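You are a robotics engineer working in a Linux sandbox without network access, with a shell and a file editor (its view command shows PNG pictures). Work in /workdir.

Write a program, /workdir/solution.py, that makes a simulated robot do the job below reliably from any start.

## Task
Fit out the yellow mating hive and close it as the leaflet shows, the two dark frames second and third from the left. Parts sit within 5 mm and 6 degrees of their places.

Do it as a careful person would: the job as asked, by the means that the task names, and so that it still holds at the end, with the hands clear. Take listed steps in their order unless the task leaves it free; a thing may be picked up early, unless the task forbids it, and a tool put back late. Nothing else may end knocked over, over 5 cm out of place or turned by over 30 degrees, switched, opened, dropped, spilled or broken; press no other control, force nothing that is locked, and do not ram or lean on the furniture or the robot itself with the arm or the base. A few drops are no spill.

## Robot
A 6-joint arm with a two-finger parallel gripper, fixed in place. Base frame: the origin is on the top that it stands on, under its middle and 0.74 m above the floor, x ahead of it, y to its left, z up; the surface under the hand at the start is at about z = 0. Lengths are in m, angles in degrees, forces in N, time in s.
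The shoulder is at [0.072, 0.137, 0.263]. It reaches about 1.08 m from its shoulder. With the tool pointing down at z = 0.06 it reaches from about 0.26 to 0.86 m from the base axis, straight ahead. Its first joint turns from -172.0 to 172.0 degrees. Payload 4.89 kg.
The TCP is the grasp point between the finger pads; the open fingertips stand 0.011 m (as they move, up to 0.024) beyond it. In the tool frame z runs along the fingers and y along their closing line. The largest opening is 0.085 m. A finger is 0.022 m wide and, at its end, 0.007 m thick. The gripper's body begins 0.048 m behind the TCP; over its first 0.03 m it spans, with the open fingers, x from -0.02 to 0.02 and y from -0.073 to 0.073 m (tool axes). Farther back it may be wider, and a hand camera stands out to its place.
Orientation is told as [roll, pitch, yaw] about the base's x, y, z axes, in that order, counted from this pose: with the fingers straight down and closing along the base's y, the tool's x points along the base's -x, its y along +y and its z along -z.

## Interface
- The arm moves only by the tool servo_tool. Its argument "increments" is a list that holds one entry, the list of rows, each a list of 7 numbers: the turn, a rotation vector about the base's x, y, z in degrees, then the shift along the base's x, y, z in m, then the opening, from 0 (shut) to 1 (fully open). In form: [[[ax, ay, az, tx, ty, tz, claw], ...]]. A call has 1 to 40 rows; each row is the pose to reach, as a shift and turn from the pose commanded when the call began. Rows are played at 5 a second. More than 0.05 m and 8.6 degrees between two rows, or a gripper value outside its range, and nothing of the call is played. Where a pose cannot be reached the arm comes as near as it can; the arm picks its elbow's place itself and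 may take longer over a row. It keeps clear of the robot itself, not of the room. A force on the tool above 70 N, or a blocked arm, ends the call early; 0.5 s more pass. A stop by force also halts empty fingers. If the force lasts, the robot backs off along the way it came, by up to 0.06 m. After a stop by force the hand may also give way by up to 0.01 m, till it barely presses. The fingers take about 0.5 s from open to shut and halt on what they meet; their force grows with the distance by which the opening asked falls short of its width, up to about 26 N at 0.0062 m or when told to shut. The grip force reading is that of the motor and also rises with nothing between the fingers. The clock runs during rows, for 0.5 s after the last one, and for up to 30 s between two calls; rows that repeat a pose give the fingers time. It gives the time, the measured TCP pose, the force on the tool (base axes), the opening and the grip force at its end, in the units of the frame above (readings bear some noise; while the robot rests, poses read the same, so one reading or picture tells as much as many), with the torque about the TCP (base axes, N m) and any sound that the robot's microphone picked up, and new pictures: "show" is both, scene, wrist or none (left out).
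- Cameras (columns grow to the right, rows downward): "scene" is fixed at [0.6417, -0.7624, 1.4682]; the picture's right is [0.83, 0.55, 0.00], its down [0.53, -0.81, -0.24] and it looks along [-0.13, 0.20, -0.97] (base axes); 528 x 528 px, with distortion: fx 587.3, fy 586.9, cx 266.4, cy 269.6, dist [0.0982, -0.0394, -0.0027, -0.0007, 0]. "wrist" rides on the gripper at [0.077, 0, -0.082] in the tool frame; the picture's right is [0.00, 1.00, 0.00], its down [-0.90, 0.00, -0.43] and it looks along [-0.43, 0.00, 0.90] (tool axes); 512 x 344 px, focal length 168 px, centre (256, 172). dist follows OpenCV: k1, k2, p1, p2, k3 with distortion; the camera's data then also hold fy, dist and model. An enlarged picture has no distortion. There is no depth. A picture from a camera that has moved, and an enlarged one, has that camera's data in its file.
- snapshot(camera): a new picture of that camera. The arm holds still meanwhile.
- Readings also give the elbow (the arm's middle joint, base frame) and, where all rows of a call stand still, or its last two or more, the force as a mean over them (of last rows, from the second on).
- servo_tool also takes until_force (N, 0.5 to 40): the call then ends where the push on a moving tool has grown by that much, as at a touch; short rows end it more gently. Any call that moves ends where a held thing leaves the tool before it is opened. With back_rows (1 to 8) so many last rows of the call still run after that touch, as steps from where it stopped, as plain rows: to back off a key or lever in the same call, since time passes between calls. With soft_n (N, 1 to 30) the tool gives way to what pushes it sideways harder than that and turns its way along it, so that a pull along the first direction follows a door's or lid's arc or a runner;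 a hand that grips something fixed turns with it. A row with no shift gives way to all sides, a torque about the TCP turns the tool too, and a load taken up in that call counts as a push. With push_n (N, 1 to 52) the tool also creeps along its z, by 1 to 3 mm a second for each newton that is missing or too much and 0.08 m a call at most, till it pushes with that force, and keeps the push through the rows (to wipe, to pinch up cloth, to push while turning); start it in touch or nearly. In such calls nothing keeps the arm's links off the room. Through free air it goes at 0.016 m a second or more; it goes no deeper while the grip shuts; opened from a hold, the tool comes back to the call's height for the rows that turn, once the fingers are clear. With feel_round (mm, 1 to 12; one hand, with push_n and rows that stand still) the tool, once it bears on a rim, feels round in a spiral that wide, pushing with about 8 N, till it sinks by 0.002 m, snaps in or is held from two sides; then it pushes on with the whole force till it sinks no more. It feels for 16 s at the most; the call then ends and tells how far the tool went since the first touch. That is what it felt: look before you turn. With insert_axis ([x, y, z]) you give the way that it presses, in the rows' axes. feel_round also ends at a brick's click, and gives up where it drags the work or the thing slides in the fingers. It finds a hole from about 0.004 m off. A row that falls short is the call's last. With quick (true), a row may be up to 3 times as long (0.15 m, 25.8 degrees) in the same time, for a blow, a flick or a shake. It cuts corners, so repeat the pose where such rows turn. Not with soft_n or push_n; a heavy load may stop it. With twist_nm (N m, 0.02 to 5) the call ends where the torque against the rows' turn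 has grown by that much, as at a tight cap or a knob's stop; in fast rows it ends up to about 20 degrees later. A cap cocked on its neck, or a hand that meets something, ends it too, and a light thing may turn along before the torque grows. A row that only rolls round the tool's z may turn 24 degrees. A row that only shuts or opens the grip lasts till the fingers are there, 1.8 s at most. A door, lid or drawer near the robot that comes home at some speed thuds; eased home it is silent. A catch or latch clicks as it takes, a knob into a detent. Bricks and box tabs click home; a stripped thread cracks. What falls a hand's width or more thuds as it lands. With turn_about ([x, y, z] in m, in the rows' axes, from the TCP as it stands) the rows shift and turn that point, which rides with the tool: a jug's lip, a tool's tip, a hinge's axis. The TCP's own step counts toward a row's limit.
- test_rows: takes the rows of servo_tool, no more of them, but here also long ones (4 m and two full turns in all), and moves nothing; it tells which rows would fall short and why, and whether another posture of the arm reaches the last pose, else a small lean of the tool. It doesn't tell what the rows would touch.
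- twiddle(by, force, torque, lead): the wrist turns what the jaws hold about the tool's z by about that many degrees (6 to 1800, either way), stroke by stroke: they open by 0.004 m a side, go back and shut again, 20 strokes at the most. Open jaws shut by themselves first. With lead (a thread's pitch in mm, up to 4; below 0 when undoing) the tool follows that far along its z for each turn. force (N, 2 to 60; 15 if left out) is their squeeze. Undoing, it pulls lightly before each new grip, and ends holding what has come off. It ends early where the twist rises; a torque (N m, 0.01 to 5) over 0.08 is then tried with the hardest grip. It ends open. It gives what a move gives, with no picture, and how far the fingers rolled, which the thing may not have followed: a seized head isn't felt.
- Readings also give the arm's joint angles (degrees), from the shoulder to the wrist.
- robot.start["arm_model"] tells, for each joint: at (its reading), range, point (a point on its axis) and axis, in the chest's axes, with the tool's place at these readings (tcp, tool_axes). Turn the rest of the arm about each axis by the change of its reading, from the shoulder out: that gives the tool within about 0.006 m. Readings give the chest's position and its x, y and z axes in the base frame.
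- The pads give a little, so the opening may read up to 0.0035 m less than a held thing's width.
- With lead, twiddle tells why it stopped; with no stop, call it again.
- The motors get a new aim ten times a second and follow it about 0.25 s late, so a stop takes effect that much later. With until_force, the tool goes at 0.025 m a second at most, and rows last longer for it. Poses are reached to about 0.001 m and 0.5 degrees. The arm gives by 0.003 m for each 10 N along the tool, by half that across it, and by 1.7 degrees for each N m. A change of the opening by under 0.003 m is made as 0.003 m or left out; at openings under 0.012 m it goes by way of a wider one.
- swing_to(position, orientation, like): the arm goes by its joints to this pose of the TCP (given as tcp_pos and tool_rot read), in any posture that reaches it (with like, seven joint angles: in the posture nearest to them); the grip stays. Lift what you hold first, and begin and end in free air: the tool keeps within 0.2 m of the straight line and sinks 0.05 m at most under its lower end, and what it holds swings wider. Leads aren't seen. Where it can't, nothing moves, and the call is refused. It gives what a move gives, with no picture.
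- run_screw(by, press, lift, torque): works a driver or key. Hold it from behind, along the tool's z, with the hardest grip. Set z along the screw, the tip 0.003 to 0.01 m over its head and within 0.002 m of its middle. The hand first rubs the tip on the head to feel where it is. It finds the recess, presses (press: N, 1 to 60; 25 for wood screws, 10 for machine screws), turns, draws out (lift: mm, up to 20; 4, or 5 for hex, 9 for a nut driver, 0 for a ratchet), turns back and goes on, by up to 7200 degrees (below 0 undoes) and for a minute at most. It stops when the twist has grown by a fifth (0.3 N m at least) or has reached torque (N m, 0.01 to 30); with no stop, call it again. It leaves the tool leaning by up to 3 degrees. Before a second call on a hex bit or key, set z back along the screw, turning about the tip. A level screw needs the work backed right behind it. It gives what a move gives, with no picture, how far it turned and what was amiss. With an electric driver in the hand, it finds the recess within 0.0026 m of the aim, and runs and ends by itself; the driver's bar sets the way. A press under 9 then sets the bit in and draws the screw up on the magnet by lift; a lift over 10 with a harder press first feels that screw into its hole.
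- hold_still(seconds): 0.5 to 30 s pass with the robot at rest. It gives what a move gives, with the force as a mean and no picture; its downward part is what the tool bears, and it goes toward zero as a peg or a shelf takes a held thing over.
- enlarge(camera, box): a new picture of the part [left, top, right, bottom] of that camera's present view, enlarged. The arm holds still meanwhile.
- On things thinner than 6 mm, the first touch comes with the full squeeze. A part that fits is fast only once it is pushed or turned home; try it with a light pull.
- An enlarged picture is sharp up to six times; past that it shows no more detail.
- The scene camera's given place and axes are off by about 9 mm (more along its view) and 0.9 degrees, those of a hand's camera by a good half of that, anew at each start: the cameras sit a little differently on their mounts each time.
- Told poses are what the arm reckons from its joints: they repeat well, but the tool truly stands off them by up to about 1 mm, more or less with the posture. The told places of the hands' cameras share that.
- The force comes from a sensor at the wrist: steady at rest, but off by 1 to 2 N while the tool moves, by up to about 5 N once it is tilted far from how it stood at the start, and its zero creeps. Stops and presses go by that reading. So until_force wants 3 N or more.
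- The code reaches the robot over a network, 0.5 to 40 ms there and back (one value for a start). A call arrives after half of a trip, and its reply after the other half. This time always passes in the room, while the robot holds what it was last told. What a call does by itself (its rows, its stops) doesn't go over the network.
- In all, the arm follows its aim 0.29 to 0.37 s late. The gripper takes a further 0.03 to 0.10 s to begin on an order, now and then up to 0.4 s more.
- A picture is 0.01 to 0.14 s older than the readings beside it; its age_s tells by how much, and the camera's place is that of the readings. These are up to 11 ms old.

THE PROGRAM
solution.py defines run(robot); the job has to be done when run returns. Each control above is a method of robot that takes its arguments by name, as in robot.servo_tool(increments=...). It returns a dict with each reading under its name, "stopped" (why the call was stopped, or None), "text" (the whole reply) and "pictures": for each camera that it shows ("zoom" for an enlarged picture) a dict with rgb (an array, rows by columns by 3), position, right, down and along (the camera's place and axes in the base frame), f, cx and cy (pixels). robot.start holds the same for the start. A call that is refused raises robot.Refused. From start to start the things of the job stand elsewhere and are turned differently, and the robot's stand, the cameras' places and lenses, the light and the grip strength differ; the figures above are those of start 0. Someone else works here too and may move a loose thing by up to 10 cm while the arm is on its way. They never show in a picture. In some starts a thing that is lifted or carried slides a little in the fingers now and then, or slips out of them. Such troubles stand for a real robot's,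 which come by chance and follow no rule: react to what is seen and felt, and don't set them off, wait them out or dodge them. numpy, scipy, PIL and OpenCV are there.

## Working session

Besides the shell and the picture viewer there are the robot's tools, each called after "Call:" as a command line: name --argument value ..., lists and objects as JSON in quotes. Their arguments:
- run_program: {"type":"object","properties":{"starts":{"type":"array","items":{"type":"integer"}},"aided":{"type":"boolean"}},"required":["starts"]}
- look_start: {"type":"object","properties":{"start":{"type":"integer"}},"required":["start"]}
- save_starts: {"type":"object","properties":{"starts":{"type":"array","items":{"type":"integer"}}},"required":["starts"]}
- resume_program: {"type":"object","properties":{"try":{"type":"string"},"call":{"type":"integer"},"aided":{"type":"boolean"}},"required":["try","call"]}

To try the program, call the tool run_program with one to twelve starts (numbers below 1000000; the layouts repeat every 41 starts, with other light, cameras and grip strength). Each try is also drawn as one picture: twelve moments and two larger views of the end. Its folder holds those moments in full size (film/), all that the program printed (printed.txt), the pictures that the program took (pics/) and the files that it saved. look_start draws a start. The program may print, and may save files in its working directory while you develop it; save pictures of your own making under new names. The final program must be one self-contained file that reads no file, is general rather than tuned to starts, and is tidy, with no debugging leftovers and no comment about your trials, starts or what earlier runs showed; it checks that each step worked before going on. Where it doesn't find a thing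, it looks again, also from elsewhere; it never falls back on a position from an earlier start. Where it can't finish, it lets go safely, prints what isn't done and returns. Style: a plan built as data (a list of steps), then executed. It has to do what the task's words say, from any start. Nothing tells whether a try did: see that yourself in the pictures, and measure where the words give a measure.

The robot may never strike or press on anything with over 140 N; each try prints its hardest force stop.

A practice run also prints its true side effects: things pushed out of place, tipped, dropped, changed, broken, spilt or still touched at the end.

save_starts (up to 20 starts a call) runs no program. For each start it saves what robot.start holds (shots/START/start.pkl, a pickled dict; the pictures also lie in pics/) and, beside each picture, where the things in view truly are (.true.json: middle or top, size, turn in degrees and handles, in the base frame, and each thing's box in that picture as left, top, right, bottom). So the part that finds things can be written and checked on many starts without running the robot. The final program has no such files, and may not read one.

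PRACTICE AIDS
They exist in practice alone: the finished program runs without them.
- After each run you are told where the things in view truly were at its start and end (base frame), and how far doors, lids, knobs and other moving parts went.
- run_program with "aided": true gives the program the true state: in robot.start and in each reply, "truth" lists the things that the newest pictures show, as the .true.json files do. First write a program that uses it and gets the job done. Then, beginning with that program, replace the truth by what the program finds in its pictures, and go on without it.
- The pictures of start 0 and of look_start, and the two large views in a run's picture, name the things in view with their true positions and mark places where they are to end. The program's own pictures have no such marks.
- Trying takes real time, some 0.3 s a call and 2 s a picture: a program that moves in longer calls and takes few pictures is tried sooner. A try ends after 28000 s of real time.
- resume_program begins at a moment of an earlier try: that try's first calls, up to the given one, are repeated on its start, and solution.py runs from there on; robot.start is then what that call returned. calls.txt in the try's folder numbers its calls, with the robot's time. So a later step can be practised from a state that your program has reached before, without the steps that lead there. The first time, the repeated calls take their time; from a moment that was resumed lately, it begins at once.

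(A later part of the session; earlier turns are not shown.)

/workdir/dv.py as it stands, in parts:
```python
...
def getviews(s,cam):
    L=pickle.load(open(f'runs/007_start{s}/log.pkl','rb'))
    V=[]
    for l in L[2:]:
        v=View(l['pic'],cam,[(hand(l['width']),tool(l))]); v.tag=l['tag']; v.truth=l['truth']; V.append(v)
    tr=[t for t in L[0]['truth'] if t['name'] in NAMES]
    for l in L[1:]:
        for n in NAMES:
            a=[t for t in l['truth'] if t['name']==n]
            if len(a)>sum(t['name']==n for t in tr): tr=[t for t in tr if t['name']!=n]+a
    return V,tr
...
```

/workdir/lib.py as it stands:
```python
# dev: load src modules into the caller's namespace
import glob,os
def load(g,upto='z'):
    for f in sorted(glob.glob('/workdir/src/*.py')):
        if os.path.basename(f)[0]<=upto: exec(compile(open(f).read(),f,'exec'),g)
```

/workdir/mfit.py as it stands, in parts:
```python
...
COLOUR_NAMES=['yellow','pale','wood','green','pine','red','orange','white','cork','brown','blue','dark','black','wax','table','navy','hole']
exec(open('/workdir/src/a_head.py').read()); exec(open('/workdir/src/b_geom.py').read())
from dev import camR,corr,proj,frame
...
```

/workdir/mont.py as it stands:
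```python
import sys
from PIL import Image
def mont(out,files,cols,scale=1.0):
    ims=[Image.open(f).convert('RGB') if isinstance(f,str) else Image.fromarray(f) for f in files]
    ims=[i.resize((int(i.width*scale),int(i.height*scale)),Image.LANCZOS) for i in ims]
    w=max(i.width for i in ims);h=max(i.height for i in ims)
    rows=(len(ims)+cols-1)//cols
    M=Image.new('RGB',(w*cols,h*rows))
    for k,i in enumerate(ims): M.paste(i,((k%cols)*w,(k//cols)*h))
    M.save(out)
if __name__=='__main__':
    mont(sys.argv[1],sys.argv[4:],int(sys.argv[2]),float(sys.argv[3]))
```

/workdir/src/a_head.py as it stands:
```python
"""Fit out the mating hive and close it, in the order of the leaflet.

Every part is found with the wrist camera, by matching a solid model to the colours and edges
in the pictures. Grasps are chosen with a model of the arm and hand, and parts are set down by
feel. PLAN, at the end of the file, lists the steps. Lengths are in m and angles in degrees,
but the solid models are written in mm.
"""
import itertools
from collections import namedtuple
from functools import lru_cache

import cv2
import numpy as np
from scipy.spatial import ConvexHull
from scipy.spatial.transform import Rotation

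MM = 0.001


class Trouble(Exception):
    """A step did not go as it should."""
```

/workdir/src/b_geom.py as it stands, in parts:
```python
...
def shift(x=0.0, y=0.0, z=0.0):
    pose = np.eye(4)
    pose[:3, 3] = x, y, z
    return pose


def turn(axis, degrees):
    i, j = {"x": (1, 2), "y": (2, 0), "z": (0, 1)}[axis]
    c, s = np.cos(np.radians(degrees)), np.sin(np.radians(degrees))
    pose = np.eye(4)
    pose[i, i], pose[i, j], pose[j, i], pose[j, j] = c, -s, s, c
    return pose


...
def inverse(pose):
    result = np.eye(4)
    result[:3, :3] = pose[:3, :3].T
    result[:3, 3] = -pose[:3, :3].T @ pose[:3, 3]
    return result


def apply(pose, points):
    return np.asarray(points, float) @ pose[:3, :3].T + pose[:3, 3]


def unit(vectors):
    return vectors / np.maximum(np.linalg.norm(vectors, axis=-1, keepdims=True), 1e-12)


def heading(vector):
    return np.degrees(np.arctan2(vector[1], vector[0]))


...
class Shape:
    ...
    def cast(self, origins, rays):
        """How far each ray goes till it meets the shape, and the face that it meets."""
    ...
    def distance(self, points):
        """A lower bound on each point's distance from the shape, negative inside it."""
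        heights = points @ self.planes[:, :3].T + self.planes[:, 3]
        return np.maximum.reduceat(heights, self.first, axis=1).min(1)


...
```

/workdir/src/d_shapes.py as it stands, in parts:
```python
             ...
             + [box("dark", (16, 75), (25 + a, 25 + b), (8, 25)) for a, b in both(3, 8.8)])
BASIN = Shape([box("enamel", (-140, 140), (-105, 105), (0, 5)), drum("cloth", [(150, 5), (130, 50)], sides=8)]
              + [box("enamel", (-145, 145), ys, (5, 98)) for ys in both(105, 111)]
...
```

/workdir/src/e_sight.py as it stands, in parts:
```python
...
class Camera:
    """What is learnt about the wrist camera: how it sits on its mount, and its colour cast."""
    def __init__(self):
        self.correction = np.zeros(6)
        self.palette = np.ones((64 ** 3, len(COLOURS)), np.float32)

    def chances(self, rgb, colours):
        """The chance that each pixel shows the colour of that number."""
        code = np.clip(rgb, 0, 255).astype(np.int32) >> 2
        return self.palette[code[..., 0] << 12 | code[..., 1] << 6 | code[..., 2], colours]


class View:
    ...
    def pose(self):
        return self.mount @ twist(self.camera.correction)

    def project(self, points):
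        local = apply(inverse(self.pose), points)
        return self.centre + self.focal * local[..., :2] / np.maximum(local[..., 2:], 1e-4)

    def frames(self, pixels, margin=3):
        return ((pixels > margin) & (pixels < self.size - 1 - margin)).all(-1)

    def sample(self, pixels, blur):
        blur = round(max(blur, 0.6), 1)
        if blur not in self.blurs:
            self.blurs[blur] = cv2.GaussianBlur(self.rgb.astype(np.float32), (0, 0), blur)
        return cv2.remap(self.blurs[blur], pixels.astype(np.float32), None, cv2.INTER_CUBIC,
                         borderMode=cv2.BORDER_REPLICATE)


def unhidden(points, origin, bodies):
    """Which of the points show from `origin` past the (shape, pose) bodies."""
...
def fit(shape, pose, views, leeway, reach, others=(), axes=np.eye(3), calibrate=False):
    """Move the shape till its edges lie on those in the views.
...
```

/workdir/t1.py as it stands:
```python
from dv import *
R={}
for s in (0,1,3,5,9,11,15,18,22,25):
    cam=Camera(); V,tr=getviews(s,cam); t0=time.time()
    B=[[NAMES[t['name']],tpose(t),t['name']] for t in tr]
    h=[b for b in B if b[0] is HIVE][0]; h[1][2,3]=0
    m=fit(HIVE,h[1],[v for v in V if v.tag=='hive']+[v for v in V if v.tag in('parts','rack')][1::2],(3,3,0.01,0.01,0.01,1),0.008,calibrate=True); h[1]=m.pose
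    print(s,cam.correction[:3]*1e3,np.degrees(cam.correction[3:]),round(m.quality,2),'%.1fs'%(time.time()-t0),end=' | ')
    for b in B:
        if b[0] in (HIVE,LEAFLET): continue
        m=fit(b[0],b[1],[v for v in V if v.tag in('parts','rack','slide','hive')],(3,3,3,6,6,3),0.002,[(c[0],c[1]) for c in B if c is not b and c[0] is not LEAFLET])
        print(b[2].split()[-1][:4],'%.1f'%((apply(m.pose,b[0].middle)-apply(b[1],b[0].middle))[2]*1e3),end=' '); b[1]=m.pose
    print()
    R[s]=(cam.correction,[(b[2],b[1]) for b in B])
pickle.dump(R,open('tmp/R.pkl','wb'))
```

View /workdir/tmp/a.png

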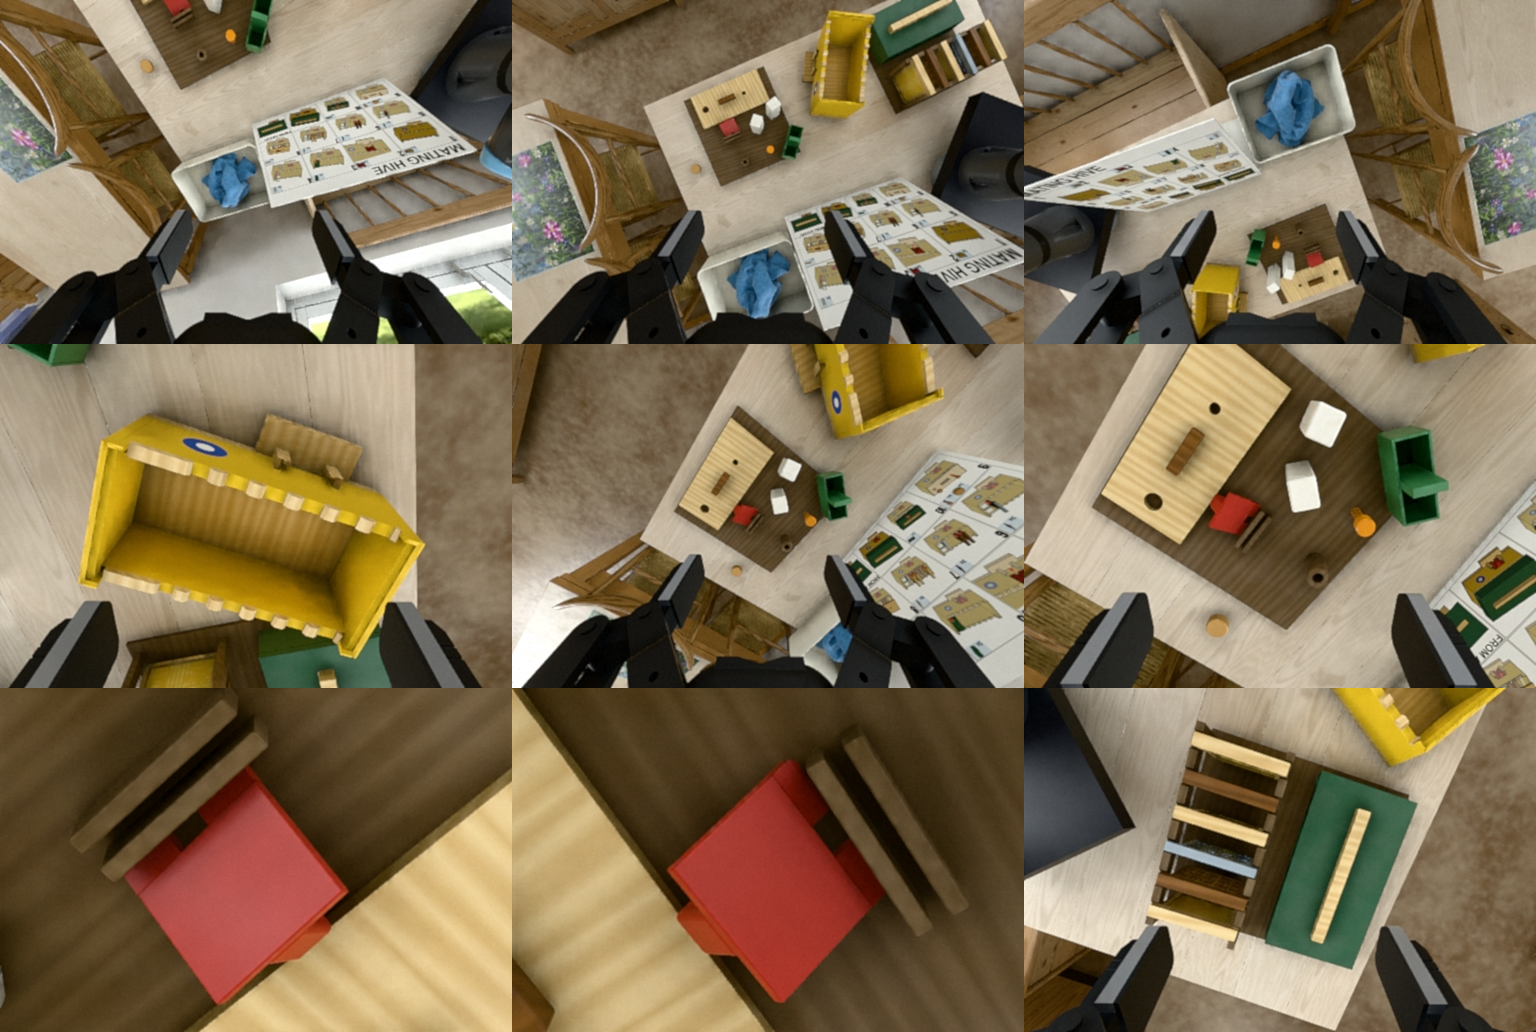

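```bash
cd /workdir && cat > src/c_colours.py <<'E'


# ---------------------------------------------------------------- colours

# Each colour: how much it scatters, and its RGB values from shade to full light.
COLOURS = {
    "table": (1.0, [(82, 70, 52), (222, 205, 181)]),
    "white": (1.0, [(71, 70, 60), (252, 250, 236), (255, 255, 255)]),
    "black": (1.2, [(0, 0, 0), (45, 48, 48)]),
    "dark": (1.0, [(26, 16, 2), (50, 35, 12), (84, 65, 37), (110, 90, 62)]),
    "brown": (1.2, [(58, 35, 3), (95, 60, 18), (145, 100, 50)]),
    "comb": (1.0, [(31, 16, 0), (73, 51, 13)]),
    "pale": (1.3, [(62, 45, 6), (108, 80, 24), (143, 112, 52), (170, 145, 97), (250, 220, 158)]),
    "cork": (1.2, [(127, 95, 43), (153, 120, 68), (180, 140, 81), (203, 157, 90)]),
    "wax": (1.6, [(71, 55, 3), (132, 105, 17), (173, 143, 50)]),
    "yellow": (1.5, [(82, 58, 1), (140, 108, 6), (190, 152, 20), (230, 192, 48)]),
    "orange": (1.8, [(48, 22, 0), (135, 86, 9), (209, 133, 19), (250, 170, 35)]),
    "red": (3.5, [(80, 14, 2), (148, 39, 21), (173, 54, 40), (186, 91, 86)]),
    "green": (1.5, [(0, 10, 0), (0, 27, 4), (28, 69, 27), (74, 132, 86)]),
    "pine": (1.3, [(12, 30, 5), (33, 64, 38), (53, 90, 66), (102, 127, 112)]),
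    "blue": (1.3, [(28, 33, 30), (70, 76, 76), (146, 161, 168), (181, 197, 203)]),
    "cloth": (3.0, [(20, 59, 83), (62, 110, 143), (96, 152, 194)]),
}
COLOUR_AXES = np.array([[0, 1, 0], [0, 1, -1], [1, -1, 0]]) / np.array([[14.0], [6.0], [4.0]])


def likeness(rgb):
    """How like each of the colours each RGB value is, from 0 to 1."""
    seen = (rgb @ COLOUR_AXES.T).astype(np.float32)
    result = np.zeros((len(seen), len(COLOURS)), np.float32)
    for number, (scatter, shades) in enumerate(COLOURS.values()):
        shades = (shades @ COLOUR_AXES.T).astype(np.float32)
        for start, run in zip(shades, np.diff(shades, axis=0)):
            miss = seen - start - np.clip((seen - start) @ run / (run @ run), 0, 1)[:, None] * run
            result[:, number] = np.maximum(result[:, number], (1 + (miss ** 2).sum(1) / (3 * scatter ** 2)) ** -2.5)
    return result


def white_balance(rgb):
    """The gains that make a sample of pixels look most like the known colours."""
    gains = np.ones(3)
    for step in (0.04, 0.012, 0.004):
        trials = [gains * (1 + step * r, 1, 1 + step * b) for r in range(-3, 4) for b in range(-3, 4)]
        gains = max(trials, key=lambda trial: likeness(rgb * trial)[:, :2].max(1).mean()
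                    + likeness(rgb * trial).max(1).mean())
    return gains


def make_palette(gains):
    """For 64 levels of red, green and blue: the chance that a pixel shows each of the colours."""
    levels = np.arange(64) * 4 + 1.5
    like = likeness(np.stack(np.meshgrid(levels, levels, levels, indexing="ij"), -1).reshape(-1, 3) * gains)
    second, best = np.sort(like, axis=1)[:, -2:, None].transpose(1, 0, 2)
    return like / (like + 0.5 * np.where(like == best, second, best) + 0.02)
E
sed -i 's/"enamel"/"white"/g' src/d_shapes.py
cat > t4.py <<'E'
from dv import *
D=pickle.load(open('tmp/D.pkl','rb')); tb=D[('table','table')]; ref=np.array([170,155,133.])
for s in (0,1,3,5,9,11,15,18,22,25):
    cam=Camera(); V,tr=getviews(s,cam); t0=time.time()
    px=[]
    for v in V[:3]:
        a,r=np.meshgrid(np.radians(np.arange(-70,40,3)),np.arange(0.3,0.95,0.02)); P=np.column_stack([(r*np.cos(a)).ravel(),(r*np.sin(a)).ravel(),0*r.ravel()])
        u=v.project(P); ok=v.frames(u)&unhidden(P,v.pose[:3,3],v.foreground)
        px.append(v.sample(u[ok][None],1)[0])
    px=np.vstack(px); g=white_balance(px)
    t=np.median(tb[tb[:,4]==s][:,:3],0) if (tb[:,4]==s).any() else ref; gn=ref/t; gn/=gn[1]
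    t1=time.time(); p=make_palette(g)
    print(s,len(px),g,gn,'%.1f %.1f'%(t1-t0,time.time()-t1))
E
python t4.py
```

```text
0 2536 [1.028 1.    0.96 ] [1. 1. 1.] 1.3 0.6
1 1803 [0.988 1.    0.979] [0.958 1.    1.023] 1.0 0.6
3 1889 [0.916 1.    1.097] [0.988 1.    1.018] 1.0 0.7
5 1805 [0.975 1.    0.992] [0.938 1.    1.058] 1.0 0.6
9 1953 [1.016 1.    0.992] [1.004 1.    1.006] 1.0 0.7
11 1825 [0.952 1.    1.004] [1.021 1.    0.946] 1.0 0.7
15 2791 [0.898 1.    1.093] [0.942 1.    1.063] 1.4 0.7
18 1717 [1.012 1.    0.988] [0.996 1.    1.004] 0.9 0.6
22 1777 [1.057 1.    0.956] [1. 1. 1.] 1.0 0.6
25 2531 [1.008 1.    0.988] [0.995 1.    0.998] 1.3 0.6
```

```bash
cd /workdir && cat > t5.py <<'E'
from dv import *
ims=[]
for s in (3,11,15,22):
    cam=Camera(); V,tr=getviews(s,cam)
    ims+=[V[0].rgb,V[1].rgb,V[2].rgb]
    out=[]
    for v in V[:3]+[v for v in V if v.tag in('hive','parts')][::2]:
        u,w=np.meshgrid(np.arange(0.3,0.8,0.01),np.arange(-0.62,-0.2,0.01)); P=apply(turn('z',45),np.column_stack([u.ravel(),w.ravel(),0*u.ravel()]))
        q=v.project(P); ok=v.frames(q)&unhidden(P,v.pose[:3,3],v.foreground); c=v.sample(q[ok][None],1)[0]
        m=(c[:,1]>110)&(c[:,2]/c[:,1]>0.74)&(c[:,2]/c[:,1]<0.98)&(c[:,0]/c[:,1]>1.02)
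        if m.sum()>20: t=np.median(c[m],0); out.append('%d:%.3f,%.3f'%(t[1],170/155*t[1]/t[0],133/155*t[1]/t[2]))
    print(s,*out)
mont('tmp/a.png',ims,3,0.8)
E
python t5.py
```

```text
3 183:0.985,1.020 201:0.991,1.019 162:0.987,1.017 185:0.992,1.017 173:0.989,1.019 177:0.992,1.016 186:0.994,1.013 170:0.987,1.023
11 169:1.028,0.939 171:1.023,0.946 169:1.027,0.944 162:1.024,0.946 172:1.025,0.949 156:1.022,0.964 176:1.028,0.950 169:1.026,0.985
15 146:0.953,1.044 139:0.937,1.063 158:0.953,1.037 158:0.952,1.031 160:0.952,1.033 153:0.953,1.033 163:0.955,1.035 161:0.954,1.038
22 158:1.057,0.950 157:1.040,0.982 168:1.045,0.972 148:1.038,0.983 142:1.035,0.999 154:1.049,0.973 149:1.043,0.983 153:1.047,0.971
```

View /workdir/tmp/a.png

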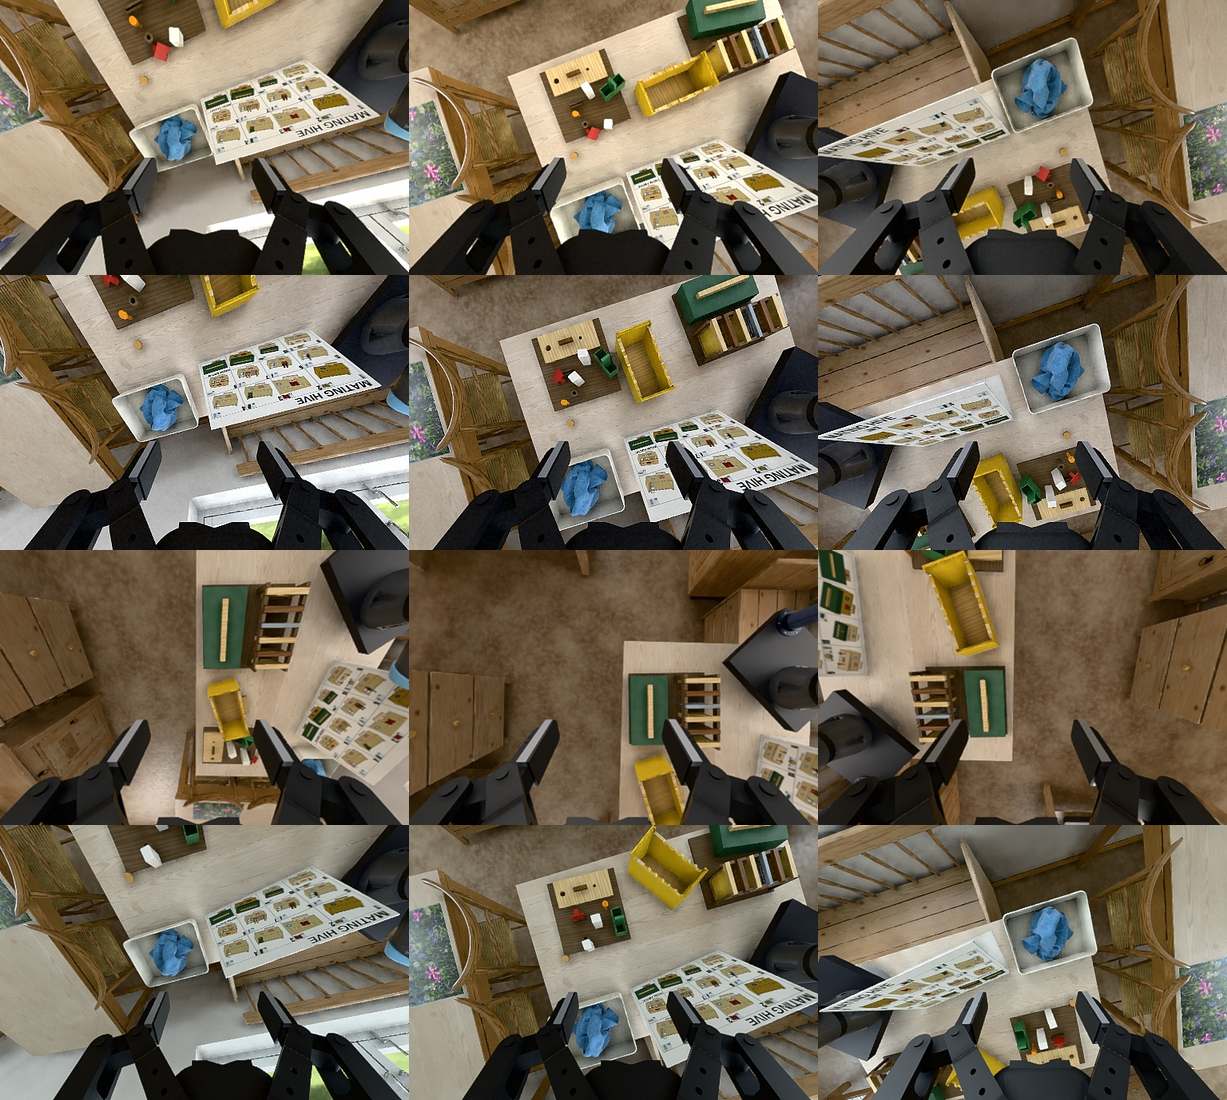

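```bash
cd /workdir && python - <<'E'
import re
s=open('src/c_colours.py').read()
a=s.index('def white_balance'); b=s.index('def make_palette')
s=s[:a]+'''def white_balance(rgb):
    """The gains that give the commonest light tint in a sample of pixels the colour of the table."""
    light = rgb[(rgb[:, 1] > 115) & (rgb.max(1) < 250) & (rgb.min(1) > 60)]
    wanted = np.log(np.mean(COLOURS["table"][1], axis=0) / light)
    wanted -= wanted[:, [1]]
    trials = np.array([(r, 0, b) for r, b in itertools.product(np.arange(-0.12, 0.12, 0.006), repeat=2)])
    votes = [np.exp(-((wanted - trial) ** 2).sum(1) / 0.02 ** 2).sum() + 1 for trial in trials]
    return np.exp(trials[np.argmax(votes * np.exp(-(trials ** 2).sum(1) / 0.14 ** 2))])


'''+s[b:]
open('src/c_colours.py','w').write(s)
E
python t4.py
```

```text
0 2536 [1.043 1.    0.942] [1. 1. 1.] 0.1 0.7
1 1803 [0.988 1.    0.982] [0.958 1.    1.023] 0.1 0.6
3 1889 [1.006 1.    0.994] [0.988 1.    1.018] 0.1 0.6
5 1805 [0.982 1.    0.982] [0.938 1.    1.058] 0.1 0.7
9 1953 [1.037 1.    0.965] [1.004 1.    1.006] 0.1 0.7
11 1825 [1.043 1.    0.919] [1.021 1.    0.946] 0.1 0.7
15 2791 [0.982 1.    1.   ] [0.942 1.    1.063] 0.1 0.7
18 1717 [1.024 1.    0.965] [0.996 1.    1.004] 0.1 0.7
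22 1777 [1.068 1.    0.936] [1. 1. 1.] 0.1 0.7
25 2531 [1.024 1.    0.959] [0.995 1.    0.998] 0.1 0.7
```

```bash
cd /workdir && python - <<'E'
s=open('src/c_colours.py').read()
s=s.replace('np.log(np.mean(COLOURS["table"][1], axis=0) / light)','np.log(TABLE_TINT / light)')
s=s.replace('COLOUR_AXES =','TABLE_TINT = np.array([167, 155, 136])\nCOLOUR_AXES =')
open('src/c_colours.py','w').write(s)
s=open('src/e_sight.py').read()
s=s.replace('''        self.palette = np.ones((64 ** 3, len(COLOURS)), np.float32)
''','''        self.palette = None

    def balance(self, views):
        """Learn the colour cast from the table top in these views."""
        ground = np.array([(r * np.cos(a), r * np.sin(a), 0) for r in np.arange(0.3, 0.95, 0.015)
                           for a in np.radians(np.arange(-80, 30, 1.5))])
        samples = [view.sample(view.project(ground)[None], 1)[0, view.frames(view.project(ground))] for view in views]
        self.palette = make_palette(white_balance(np.vstack(samples)))
''')
open('src/e_sight.py','w').write(s)
s=open('dv.py').read()
s=s.replace("    tr=[t for t in L[0]","    cam.balance(V[:3])\n    tr=[t for t in L[0]")
open('dv.py','w').write(s)
E
cat > t5.py <<'E'
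from dv import *
ims=[]
PAL=np.array([(200,190,170),(255,255,255),(0,0,0),(70,50,30),(160,80,20),(120,0,120),(255,220,150),(255,120,200),(130,160,0),(255,230,0),(255,140,0),(255,0,0),(0,200,0),(0,110,90),(150,200,255),(0,60,255)])
for s in (3,15,22):
    cam=Camera(); V,tr=getviews(s,cam)
    for v in [V[1],[v for v in V if v.tag=='parts'][3],[v for v in V if v.tag=='rack'][0]]:
        c=cam.chances(cv2.GaussianBlur(v.rgb,(0,0),0.7),slice(None)) if 0 else None
        code=cv2.GaussianBlur(v.rgb,(0,0),0.7).astype(int)>>2; c=cam.palette[code[...,0]<<12|code[...,1]<<6|code[...,2]]
        im=PAL[c.argmax(2)].astype(np.uint8); im[c.max(2)<0.35]=(128,128,128); ims.append(im)
mont('tmp/a.png',ims,3,0.9)
E
python t5.py; python t1.py
```

```text
0 [9.766 1.473 6.666] [-0.18  -0.256  0.172] 0.53 0.9s | fram -1.4 fram -2.4 fram -0.6 fram 1.1 fram -0.8 bloc -1.0 bloc -1.5 slid -0.6 feed -1.3 excl -0.2 boar -1.3 cage -1.0 cork -1.3 roof -3.5 
1 [-2.873 -2.893  3.03 ] [-0.284 -0.527  0.621] 0.42 1.0s | fram -1.2 fram -3.2 fram 0.3 fram -2.3 fram -1.3 bloc -0.9 bloc -2.3 slid -1.2 feed -1.5 excl -0.9 boar -1.4 cage -1.8 cork -1.9 roof -3.4 
3 [-0.076  3.789 -1.084] [ 0.043 -0.074 -0.296] 0.53 1.0s | fram -1.9 fram -2.9 fram -0.8 fram -1.4 fram -0.6 bloc -0.8 bloc -2.2 slid -0.8 feed -1.0 excl -0.8 boar -1.2 cage -1.1 cork -1.8 roof -2.9 
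5 [-5.702  2.109 -4.877] [ 0.231 -0.149 -0.156] 0.47 1.2s | fram -0.5 fram -1.7 fram 2.0 fram -0.0 fram -0.8 bloc -1.5 bloc -1.5 slid -0.6 feed -1.8 excl 0.5 boar -0.5 cage -1.7 cork -1.9 roof -2.3 
9 [ 2.757 -4.093  0.001] [ 0.347 -0.08  -0.067] 0.52 1.1s | fram -2.8 fram -2.0 fram -1.1 fram 0.5 fram -1.5 bloc -2.5 bloc -1.2 slid -1.1 feed -1.5 excl -0.9 boar -1.5 cage -1.1 cork -3.4 roof -3.1 
11 [-4.093 -4.244  0.937] [-0.466 -0.008 -0.016] 0.55 1.3s | fram -1.0 fram -3.2 fram -0.5 fram 0.6 fram -1.0 bloc -2.0 bloc -0.5 slid -1.0 feed -1.4 excl -0.7 boar -1.1 cage -1.2 cork -1.5 roof -3.0 
15 [ 3.094 -4.026  9.132] [-0.14  -0.097  0.02 ] 0.46 1.2s | fram -1.5 fram -2.4 fram -0.6 fram -0.4 fram -1.1 bloc -2.4 bloc -1.8 slid -1.1 feed -1.6 excl -0.6 boar -1.9 cage -2.0 cork -2.6 roof -3.4 
18 [ 2.843  1.699 -2.533] [-0.063  0.423 -0.013] 0.54 1.3s | fram -0.5 fram -2.9 fram 0.5 fram -1.2 fram -1.2 bloc -1.6 bloc -1.9 slid -0.9 feed -1.7 excl -0.3 boar -1.6 cage -0.9 cork -1.7 roof -3.3 
22 [ -9.03   -4.962 -10.289] [0.221 0.021 0.352] 0.52 1.3s | fram -1.1 fram -2.2 fram 0.2 fram -1.7 fram -1.0 bloc -1.4 bloc -1.6 slid -1.1 feed -0.9 excl -0.6 boar -1.5 cage -1.3 cork -1.3 roof -2.2 
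25 [-1.76   0.599 -9.979] [ 0.208 -0.354 -0.111] 0.57 1.1s | fram -2.0 fram -3.2 fram -0.5 fram 0.2 fram -1.2 bloc -0.9 bloc -1.8 slid -1.8 feed -1.2 excl -0.7 boar -1.5 cage -2.5 cork -2.0 roof -2.6 
```

View /workdir/tmp/a.png

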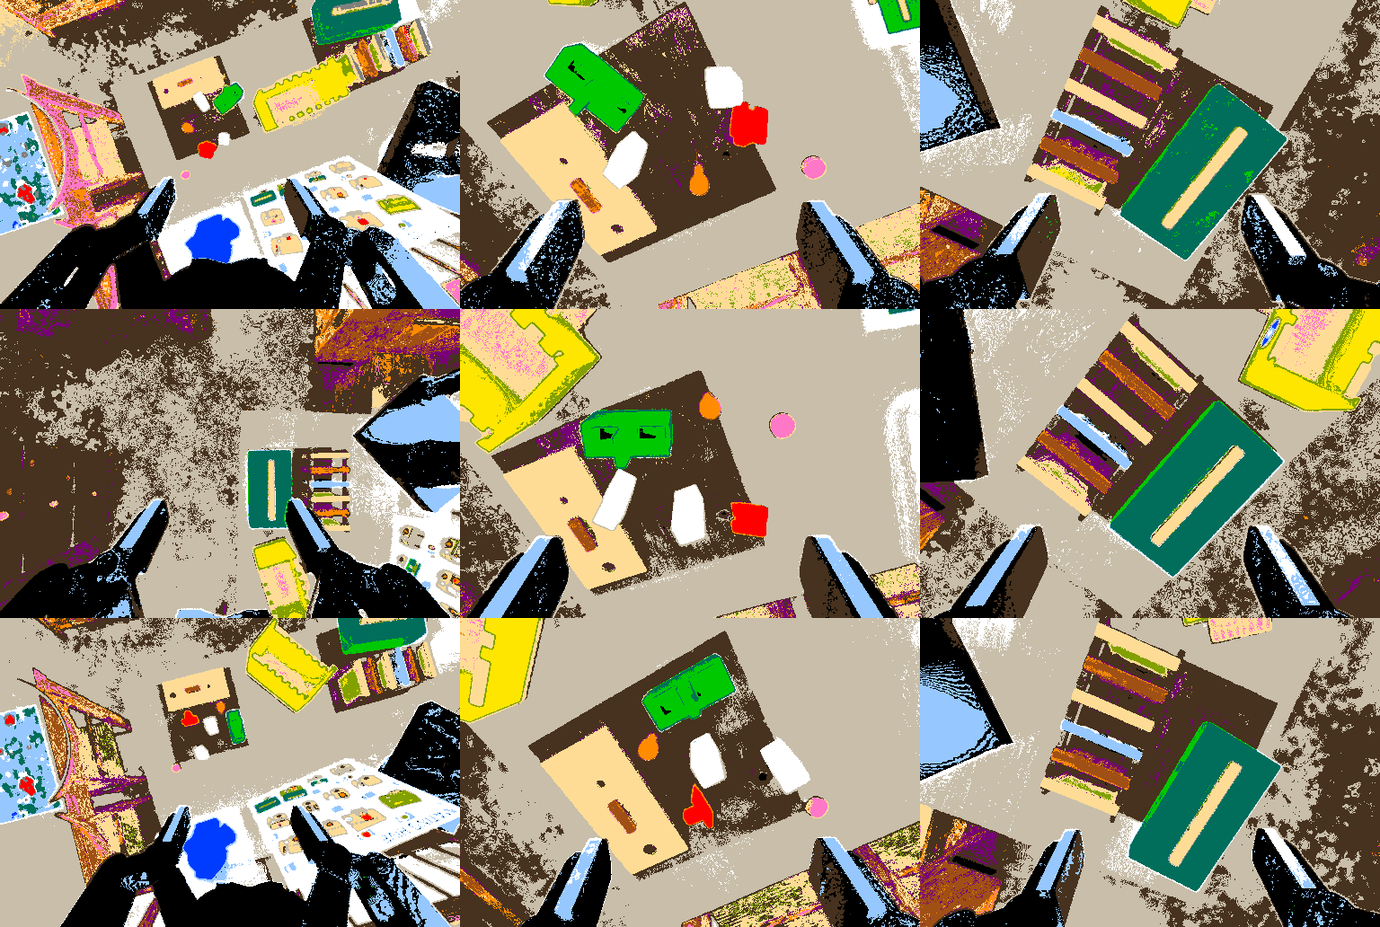

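```bash
cd /workdir && cat > src/f_search.py <<'E'


# ---------------------------------------------------------------- searching the table top

def resting(shape, attitude):
    """The pose of a shape in that attitude, with its middle over the origin and its foot at z = 0."""
    middle = apply(attitude, shape.middle)
    return shift(-middle[0], -middle[1], -apply(attitude, shape.corners)[:, 2].min()) @ attitude


def template(shape, pose, cell):
    """Weighted points that should show a colour, and points round the outline that should not."""
    count = int(shape.radius / cell) + 3
    grid = np.mgrid[-count:count + 1, -count:count + 1, 2:3].reshape(3, -1).T * [cell, cell, shape.radius]
    points, colours = [], []
    for azimuth, lean in [(0, 0)] + [(azimuth, 30) for azimuth in range(0, 360, 60)]:
        eye = shift(*apply(pose, shape.middle)) @ turn("z", azimuth) @ turn("x", lean)
        local = inverse(pose) @ eye
        reach, face = shape.cast(apply(local, grid), np.tile(-local[:3, 2], (len(grid), 1)))
        hit = np.isfinite(reach)
        points.append(apply(eye, grid[hit]) - reach[hit, None] * eye[:3, 2])
        colours.append(shape.colours[face[hit]])
        if not lean:
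            around = apply(eye, grid[~hit])
            apart = np.linalg.norm(around[:, None, :2] - points[0][:, :2], axis=2)
            ring = (apart.min(1) > 1.2 * cell) & (apart.min(1) < 2.6 * cell)
            nearest = apart[ring].argmin(1)
            outside = np.column_stack([around[ring, :2], points[0][nearest, 2]]), colours[0][nearest]
    result = []
    for where, what, weight in ((np.vstack(points), np.concatenate(colours), 1.0), (*outside, -0.7)):
        pick = np.random.default_rng(0).permutation(len(where))[:160]
        result.append((where[pick], what[pick], np.full(len(pick), weight / len(pick))))
    return map(np.concatenate, zip(*result))


def colour_slice(views, xs, ys, height, colour):
    """The chance of a colour at each point of a level plane, as a mean over the views."""
    plane = np.stack(np.broadcast_arrays(xs[:, None], ys, height), axis=-1)
    total, count = 0.0, 0.3
    for view in views:
        pixels = view.project(plane).clip(-9, 9999)
        shows = view.shows(pixels)
        total, count = total + shows * view.camera.chances(view.sample(pixels, 0.7), colour), count + shows
    return (total / count).astype(np.float32)


def search(shape, attitudes, views, centre, span, floor, most):
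    """The likeliest poses of a shape that rests at the height `floor`, within `span` of `centre`."""
    cell = np.clip(shape.radius / 13, 0.0025, 0.012)
    inner, margin = int(span / cell), int(shape.radius / cell) + 5
    xs, ys = (middle + cell * np.arange(-inner - margin, inner + margin + 1) for middle in centre[:2])
    layer = lru_cache(None)(lambda level, colour: colour_slice(views, xs, ys, floor + level * 2 * cell, colour))
    found = []
    for attitude in attitudes:
        pose = resting(shape, attitude)
        points, colours, weights = template(shape, pose, cell)
        layers = [weight * layer(level, colour) for level, colour, weight
                  in zip(np.round(points[:, 2] / (2 * cell)), colours, weights)]
        yaws = np.arange(0, 360, 8)
        scores = np.zeros((len(yaws), 2 * inner + 1, 2 * inner + 1), np.float32)
        for score, yaw in zip(scores, yaws):
            for image, (i, j) in zip(layers, np.round(apply(turn("z", yaw), points)[:, :2] / cell).astype(int) + margin):
                score += image[i:i + 2 * inner + 1, j:j + 2 * inner + 1]
        peaks = np.argwhere((scores == maximum_filter(scores, (7, 9, 9), mode=("wrap", "nearest", "nearest"))) & (scores > 0.1))
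        found += [(scores[k, i, j], shift(xs[i + margin], ys[j + margin], floor) @ turn("z", yaws[k]) @ pose)
                  for k, i, j in peaks]
    poses = []
    for _, pose in sorted(found, key=lambda item: -item[0]):
        if len(poses) < most and all(misfit(shape, pose, other) > 2.5 * cell for other in poses):
            poses.append(pose)
    return poses


def misfit(shape, pose, other):
    """How far the shape in one pose sticks out of itself in the other; none for a turn that it is alike in."""
    return shape.distance(apply(inverse(other) @ pose, shape.corners)).max()


def cover(shape, pose, views, others=()):
    """How far the surface of a shape has its own colours in the views, from 0 to 1."""
    chances = [np.zeros(3)]
    for view in views:
        eye = view.pose[:3, 3]
        aims = np.random.default_rng(0).uniform(shape.low, shape.high, (150, 3))
        rays = unit(aims - apply(inverse(pose), eye))
        reach, face = shape.cast(apply(inverse(pose), eye), rays)
        hit = np.isfinite(reach)
        points, colours = eye + reach[hit, None] * rays[hit] @ pose[:3, :3].T, shape.colours[face[hit]]
        keep = view.frames(view.project(points)) & unhidden(points, eye, view.foreground + list(others))
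        if keep.any():
            chances.append(view.camera.chances(view.sample(view.project(points[keep])[None], 0.7)[0], colours[keep]))
    return np.concatenate(chances).mean()
E
python - <<'E'
s=open('/workdir/src/a_head.py').read()
s=s.replace("from scipy.spatial import ConvexHull","from scipy.ndimage import maximum_filter\nfrom scipy.spatial import ConvexHull").replace("from functools import lru_cache","from functools import cached_property, lru_cache")
open('/workdir/src/a_head.py','w').write(s)
s=open('/workdir/src/e_sight.py').read()
s=s.replace('''    def sample(self, pixels, blur):''','''    @cached_property
    def background(self):
        """Which blocks of 8 by 8 pixels show something else than the foreground."""
        columns, rows = np.meshgrid(*(np.arange(0, size, 8) + 3.5 for size in self.size))
        rays = np.column_stack([(np.column_stack([columns.ravel(), rows.ravel()]) - self.centre) / self.focal,
                                np.ones(rows.size)])
        free = unhidden(apply(self.pose, rays), self.pose[:3, 3], self.foreground)
        return cv2.erode(free.reshape(rows.shape).astype(np.uint8), np.ones((3, 3))) > 0

    def shows(self, pixels):
        blocks = pixels.clip(0, self.size - 1).astype(int) // 8
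        return self.frames(pixels) & self.background[blocks[..., 1], blocks[..., 0]]

    def sample(self, pixels, blur):''')
open('/workdir/src/e_sight.py','w').write(s)
E
cat > t6.py <<'E'
from dv import *
R=pickle.load(open('tmp/R.pkl','rb'))
I=np.eye(4)
for s in (0,1,3,5,9,11,15,18,22,25):
    cam=Camera(); V,tr=getviews(s,cam); W=V[:3]
    TP={n:T for n,T in R[s][1]}
    print(s,end=' ')
    for nm,sh,key in (('hive',HIVE,'mating hive body'),('leaf',LEAFLET,'mating hive leaflet'),('basin',BASIN,None),('tray',TRAY,None),('roof',ROOF,'hive roof'),('crown',CROWN,'crown board')):
        t0=time.time(); C=search(sh,[I],W,(0.5,0),0.65,0,4); t1=time.time()
        M=[fit(sh,c,W,(20,20,3,1,1,8),0.02) for c in C]
        out=[]
        for c,m in zip(C,M):
            e='%d/%d'%(misfit(sh,c,TP[key])*1e3,misfit(sh,m.pose,TP[key])*1e3) if key in TP else '%d,%d,%d'%(*(m.pose[:2,3]*100),heading(m.pose[:3,0]))
            out.append('%s q%d c%d'%(e,m.quality*100,cover(sh,m.pose,W)*100))
        print('\n  ',nm,'%.1f %.1f'%(t1-t0,time.time()-t1),' | '.join(out),end='')
    print()
E
python t6.py
```

```text
0 
   hive 0.4 0.8 29/28 q18 c66 | 19/11 q24 c65 | 705/716 q9 c34 | 651/656 q8 c25
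   leaf 0.5 0.3 15/10 q46 c70 | 89/90 q25 c59 | 669/669 q9 c63 | 723/732 q8 c74
   basin 0.4 0.5 90,6,0 q35 c69 | 91,5,-79 q12 c62 | 89,5,66 q12 c60 | 89,4,117 q13 c60
   tray 0.4 0.2 78,-42,0 q34 c43 | 78,-42,-179 q29 c40 | 73,-41,59 q10 c43 | 78,-38,-149 q9 c40
   roof 0.4 0.1 55/47 q8 c29 | 184/185 q8 c27 | 166/169 q7 c26 | 153/154 q5 c22
   crown 0.4 0.1 25/20 q36 c52 | 926/925 q9 c42 | 263/253 q6 c24 | 512/526 q15 c51
1 
   hive 0.5 0.8 16/17 q16 c61 | 46/42 q12 c51 | 384/395 q2 c19 | 402/411 q2 c23
   leaf 0.5 0.4 152/148 q18 c60 | 90/96 q14 c64 | 440/447 q17 c50 | 514/538 q6 c38
   basin 0.4 0.4 58,60,-134 q26 c67 | 59,61,165 q12 c58 | 58,61,106 q10 c61 | 18,14,131 q9 c47
   tray 0.4 0.2 -13,20,82 q7 c46 | -15,22,-93 q7 c50 | 86,18,47 q29 c38 | -15,20,158 q7 c43
   roof 0.3 0.1 89/89 q3 c26 | 187/187 q4 c20 | 157/163 q3 c20 | 630/621 q8 c12
   crown 0.4 0.2 13/7 q34 c76 | 342/343 q16 c50 | 302/310 q8 c49 | 296/310 q8 c41
3 
   hive 0.4 0.9 46/38 q18 c66 | 29/4 q33 c74 | 719/716 q10 c32 | 335/333 q3 c25
   leaf 0.5 0.3 110/102 q23 c57 | 385/388 q14 c49 | 92/93 q31 c63 | 95/112 q22 c57
   basin 0.4 0.5 55,57,-135 q32 c72 | 55,60,132 q12 c51 | 56,59,-18 q11 c60 | 41,42,-58 q9 c45
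   tray 0.4 0.3 81,13,44 q35 c49 | 76,18,-135 q22 c43 | 79,14,-45 q28 c46 | 80,12,133 q19 c46
   roof 0.4 0.1 66/31 q17 c63 | 23/6 q53 c75 | 149/148 q4 c37 | 198/198 q6 c28
   crown 0.4 0.2 7/8 q34 c70 | 109/118 q12 c49 | 369/391 q17 c51 | 121/133 q15 c45
5 
   hive 0.4 0.9 7/7 q27 c64 | 37/39 q17 c58 | 382/385 q2 c22 | 75/82 q7 c37
   leaf 0.5 0.4 220/213 q15 c58 | 86/91 q16 c60 | 216/212 q14 c57 | 77/75 q17 c52
   basin 0.4 0.4 58,67,-135 q24 c65 | 58,65,146 q15 c55 | -10,44,4 q10 c28 | 26,14,16 q9 c36
   tray 0.4 0.3 84,26,47 q32 c42 | 84,25,-41 q18 c38 | 84,27,137 q17 c36 | 75,32,-42 q15 c33
   roof 0.3 0.1 14/8 q49 c66 | 129/133 q12 c36 | 126/123 q19 c51 | 121/130 q14 c34
   crown 0.4 0.2 7/6 q43 c75 | 353/359 q11 c46 | 364/377 q11 c49 | 112/113 q8 c40
9 
   hive 0.4 0.8 27/12 q14 c62 | 77/73 q6 c48 | 50/41 q16 c64 | 359/366 q1 c25
   leaf 0.5 0.4 111/92 q17 c64 | 59/46 q27 c65 | 54/35 q25 c56 | 383/397 q16 c54
   basin 0.4 0.5 53,55,-136 q25 c73 | 54,58,-19 q10 c66 | 52,56,89 q9 c60 | 54,59,137 q14 c56
   tray 0.4 0.2 77,10,44 q24 c47 | 77,10,134 q22 c48 | 110,-6,-58 q7 c66 | 76,18,-73 q6 c41
   roof 0.4 0.1 13/5 q39 c77 | 528/513 q5 c5
   crown 0.4 0.2 10/5 q34 c79 | 91/87 q8 c47 | 78/92 q8 c44 | 394/412 q8 c35
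11 
   hive 0.4 0.9 38/35 q21 c66 | 8/5 q27 c70 | 87/98 q6 c29 | 312/310 q2 c25
   leaf 0.5 0.3 105/99 q32 c57 | 19/4 q59 c59 | 107/94 q29 c55 | 392/397 q17 c54
   basin 0.4 0.4 58,61,-135 q37 c70 | 59,61,108 q12 c61 | 59,61,164 q14 c59 | 31,37,-135 q22 c49
   tray 0.4 0.2 84,17,45 q36 c42 | 83,17,137 q24 c40 | 82,17,-43 q32 c36 | 77,28,-105 q8 c39
   roof 0.3 0.1 7/10 q42 c73 | 50/35 q25 c59 | 136/137 q10 c39 | 121/144 q8 c47
   crown 0.4 0.2 17/9 q48 c85 | 248/238 q9 c37 | 114/117 q8 c43 | 107/121 q9 c48
15 
   hive 0.4 0.7 39/27 q12 c60 | 11/10 q31 c72 | 281/292 q7 c29 | 240/241 q5 c11
   leaf 0.5 0.2 26,65,-70 q16 c74 | 114,4,-149 q8 c62 | 114,4,26 q10 c65 | 23,61,37 q12 c61
   basin 0.4 0.2 6,36,116 q10 c54 | 5,35,-160 q21 c59 | 8,39,-75 q13 c56 | 14,47,-70 q17 c43
   tray 0.4 0.2 10,-52,134 q15 c60 | 7,-49,-35 q5 c62 | 9,-51,42 q14 c59 | 8,-58,136 q5 c59
   roof 0.3 0.2 6/10 q60 c79 | 124/130 q16 c45 | 127/127 q14 c46 | 109/124 q12 c39
   crown 0.4 0.2 30/16 q47 c86 | 281/271 q8 c46 | 279/274 q9 c50 | 199/193 q6 c44
18 
   hive 0.4 0.7 567/570 q8 c35 | 613/610 q7 c25 | 13/8 q28 c42 | 592/594 q7 c36
   leaf 0.5 0.3 96/97 q17 c61 | 56/36 q25 c58 | 196/195 q13 c58 | 456/460 q13 c49
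   basin 0.4 0.4 56,58,-134 q31 c71 | 56,56,164 q12 c61 | 56,56,112 q12 c60 | 56,58,-19 q11 c62
   tray 0.3 0.2 81,14,45 q33 c39 | -10,23,99 q10 c48 | -14,26,-91 q9 c51 | 76,22,-110 q5 c36
   roof 0.3 0.1 92/78 q9 c41 | 49/8 q38 c72 | 152/154 q7 c34 | 201/202 q5 c22
   crown 0.3 0.1 16/8 q35 c57 | 123/113 q13 c43 | 101/96 q11 c40 | 114/118 q13 c48
22 
   hive 0.4 0.8 41/41 q18 c41 | 778/778 q7 c30 | 17/10 q28 c46 | 354/360 q2 c22
   leaf 0.5 0.4 30,25,-131 q22 c61 | 29,25,50 q29 c61 | 38,36,-127 q17 c62 | -16,41,43 q17 c49
   basin 0.4 0.5 55,56,-131 q24 c66 | 55,56,44 q22 c65 | 55,57,158 q12 c59 | 55,59,-18 q12 c59
   tray 0.4 0.2 80,15,42 q25 c42 | 79,14,-47 q17 c39 | 81,16,131 q17 c39 | -12,24,82 q10 c44
   roof 0.3 0.1 113/111 q6 c26 | 188/189 q1 c21 | 217/201 q5 c25 | 99/116 q24 c76
   crown 0.4 0.2 17/10 q38 c69 | 111/128 q11 c38 | 445/439 q17 c54 | 440/444 q14 c52
25 
   hive 0.4 0.9 10/10 q30 c68 | 382/390 q4 c41 | 408/412 q4 c40 | 712/714 q8 c30
   leaf 0.5 0.2 70/78 q26 c66 | 464/478 q6 c43 | 330/338 q11 c60 | 231/235 q17 c61
   basin 0.4 0.2 57,64,0 q13 c67 | 2,30,-67 q10 c48 | 0,25,-33 q8 c41 | -11,28,-124 q11 c58
   tray 0.4 0.2 83,18,45 q39 c45 | 109,-49,178 q8 c75 | 85,-29,-44 q17 c67 | 109,-48,-4 q6 c74
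   roof 0.3 0.2 12/9 q45 c58 | 140/136 q12 c36 | 106/141 q8 c40 | 114/140 q10 c29
   crown 0.4 0.2 9/5 q31 c83 | 268/274 q16 c58 | 135/128 q17 c47 | 337/339 q17 c62
```

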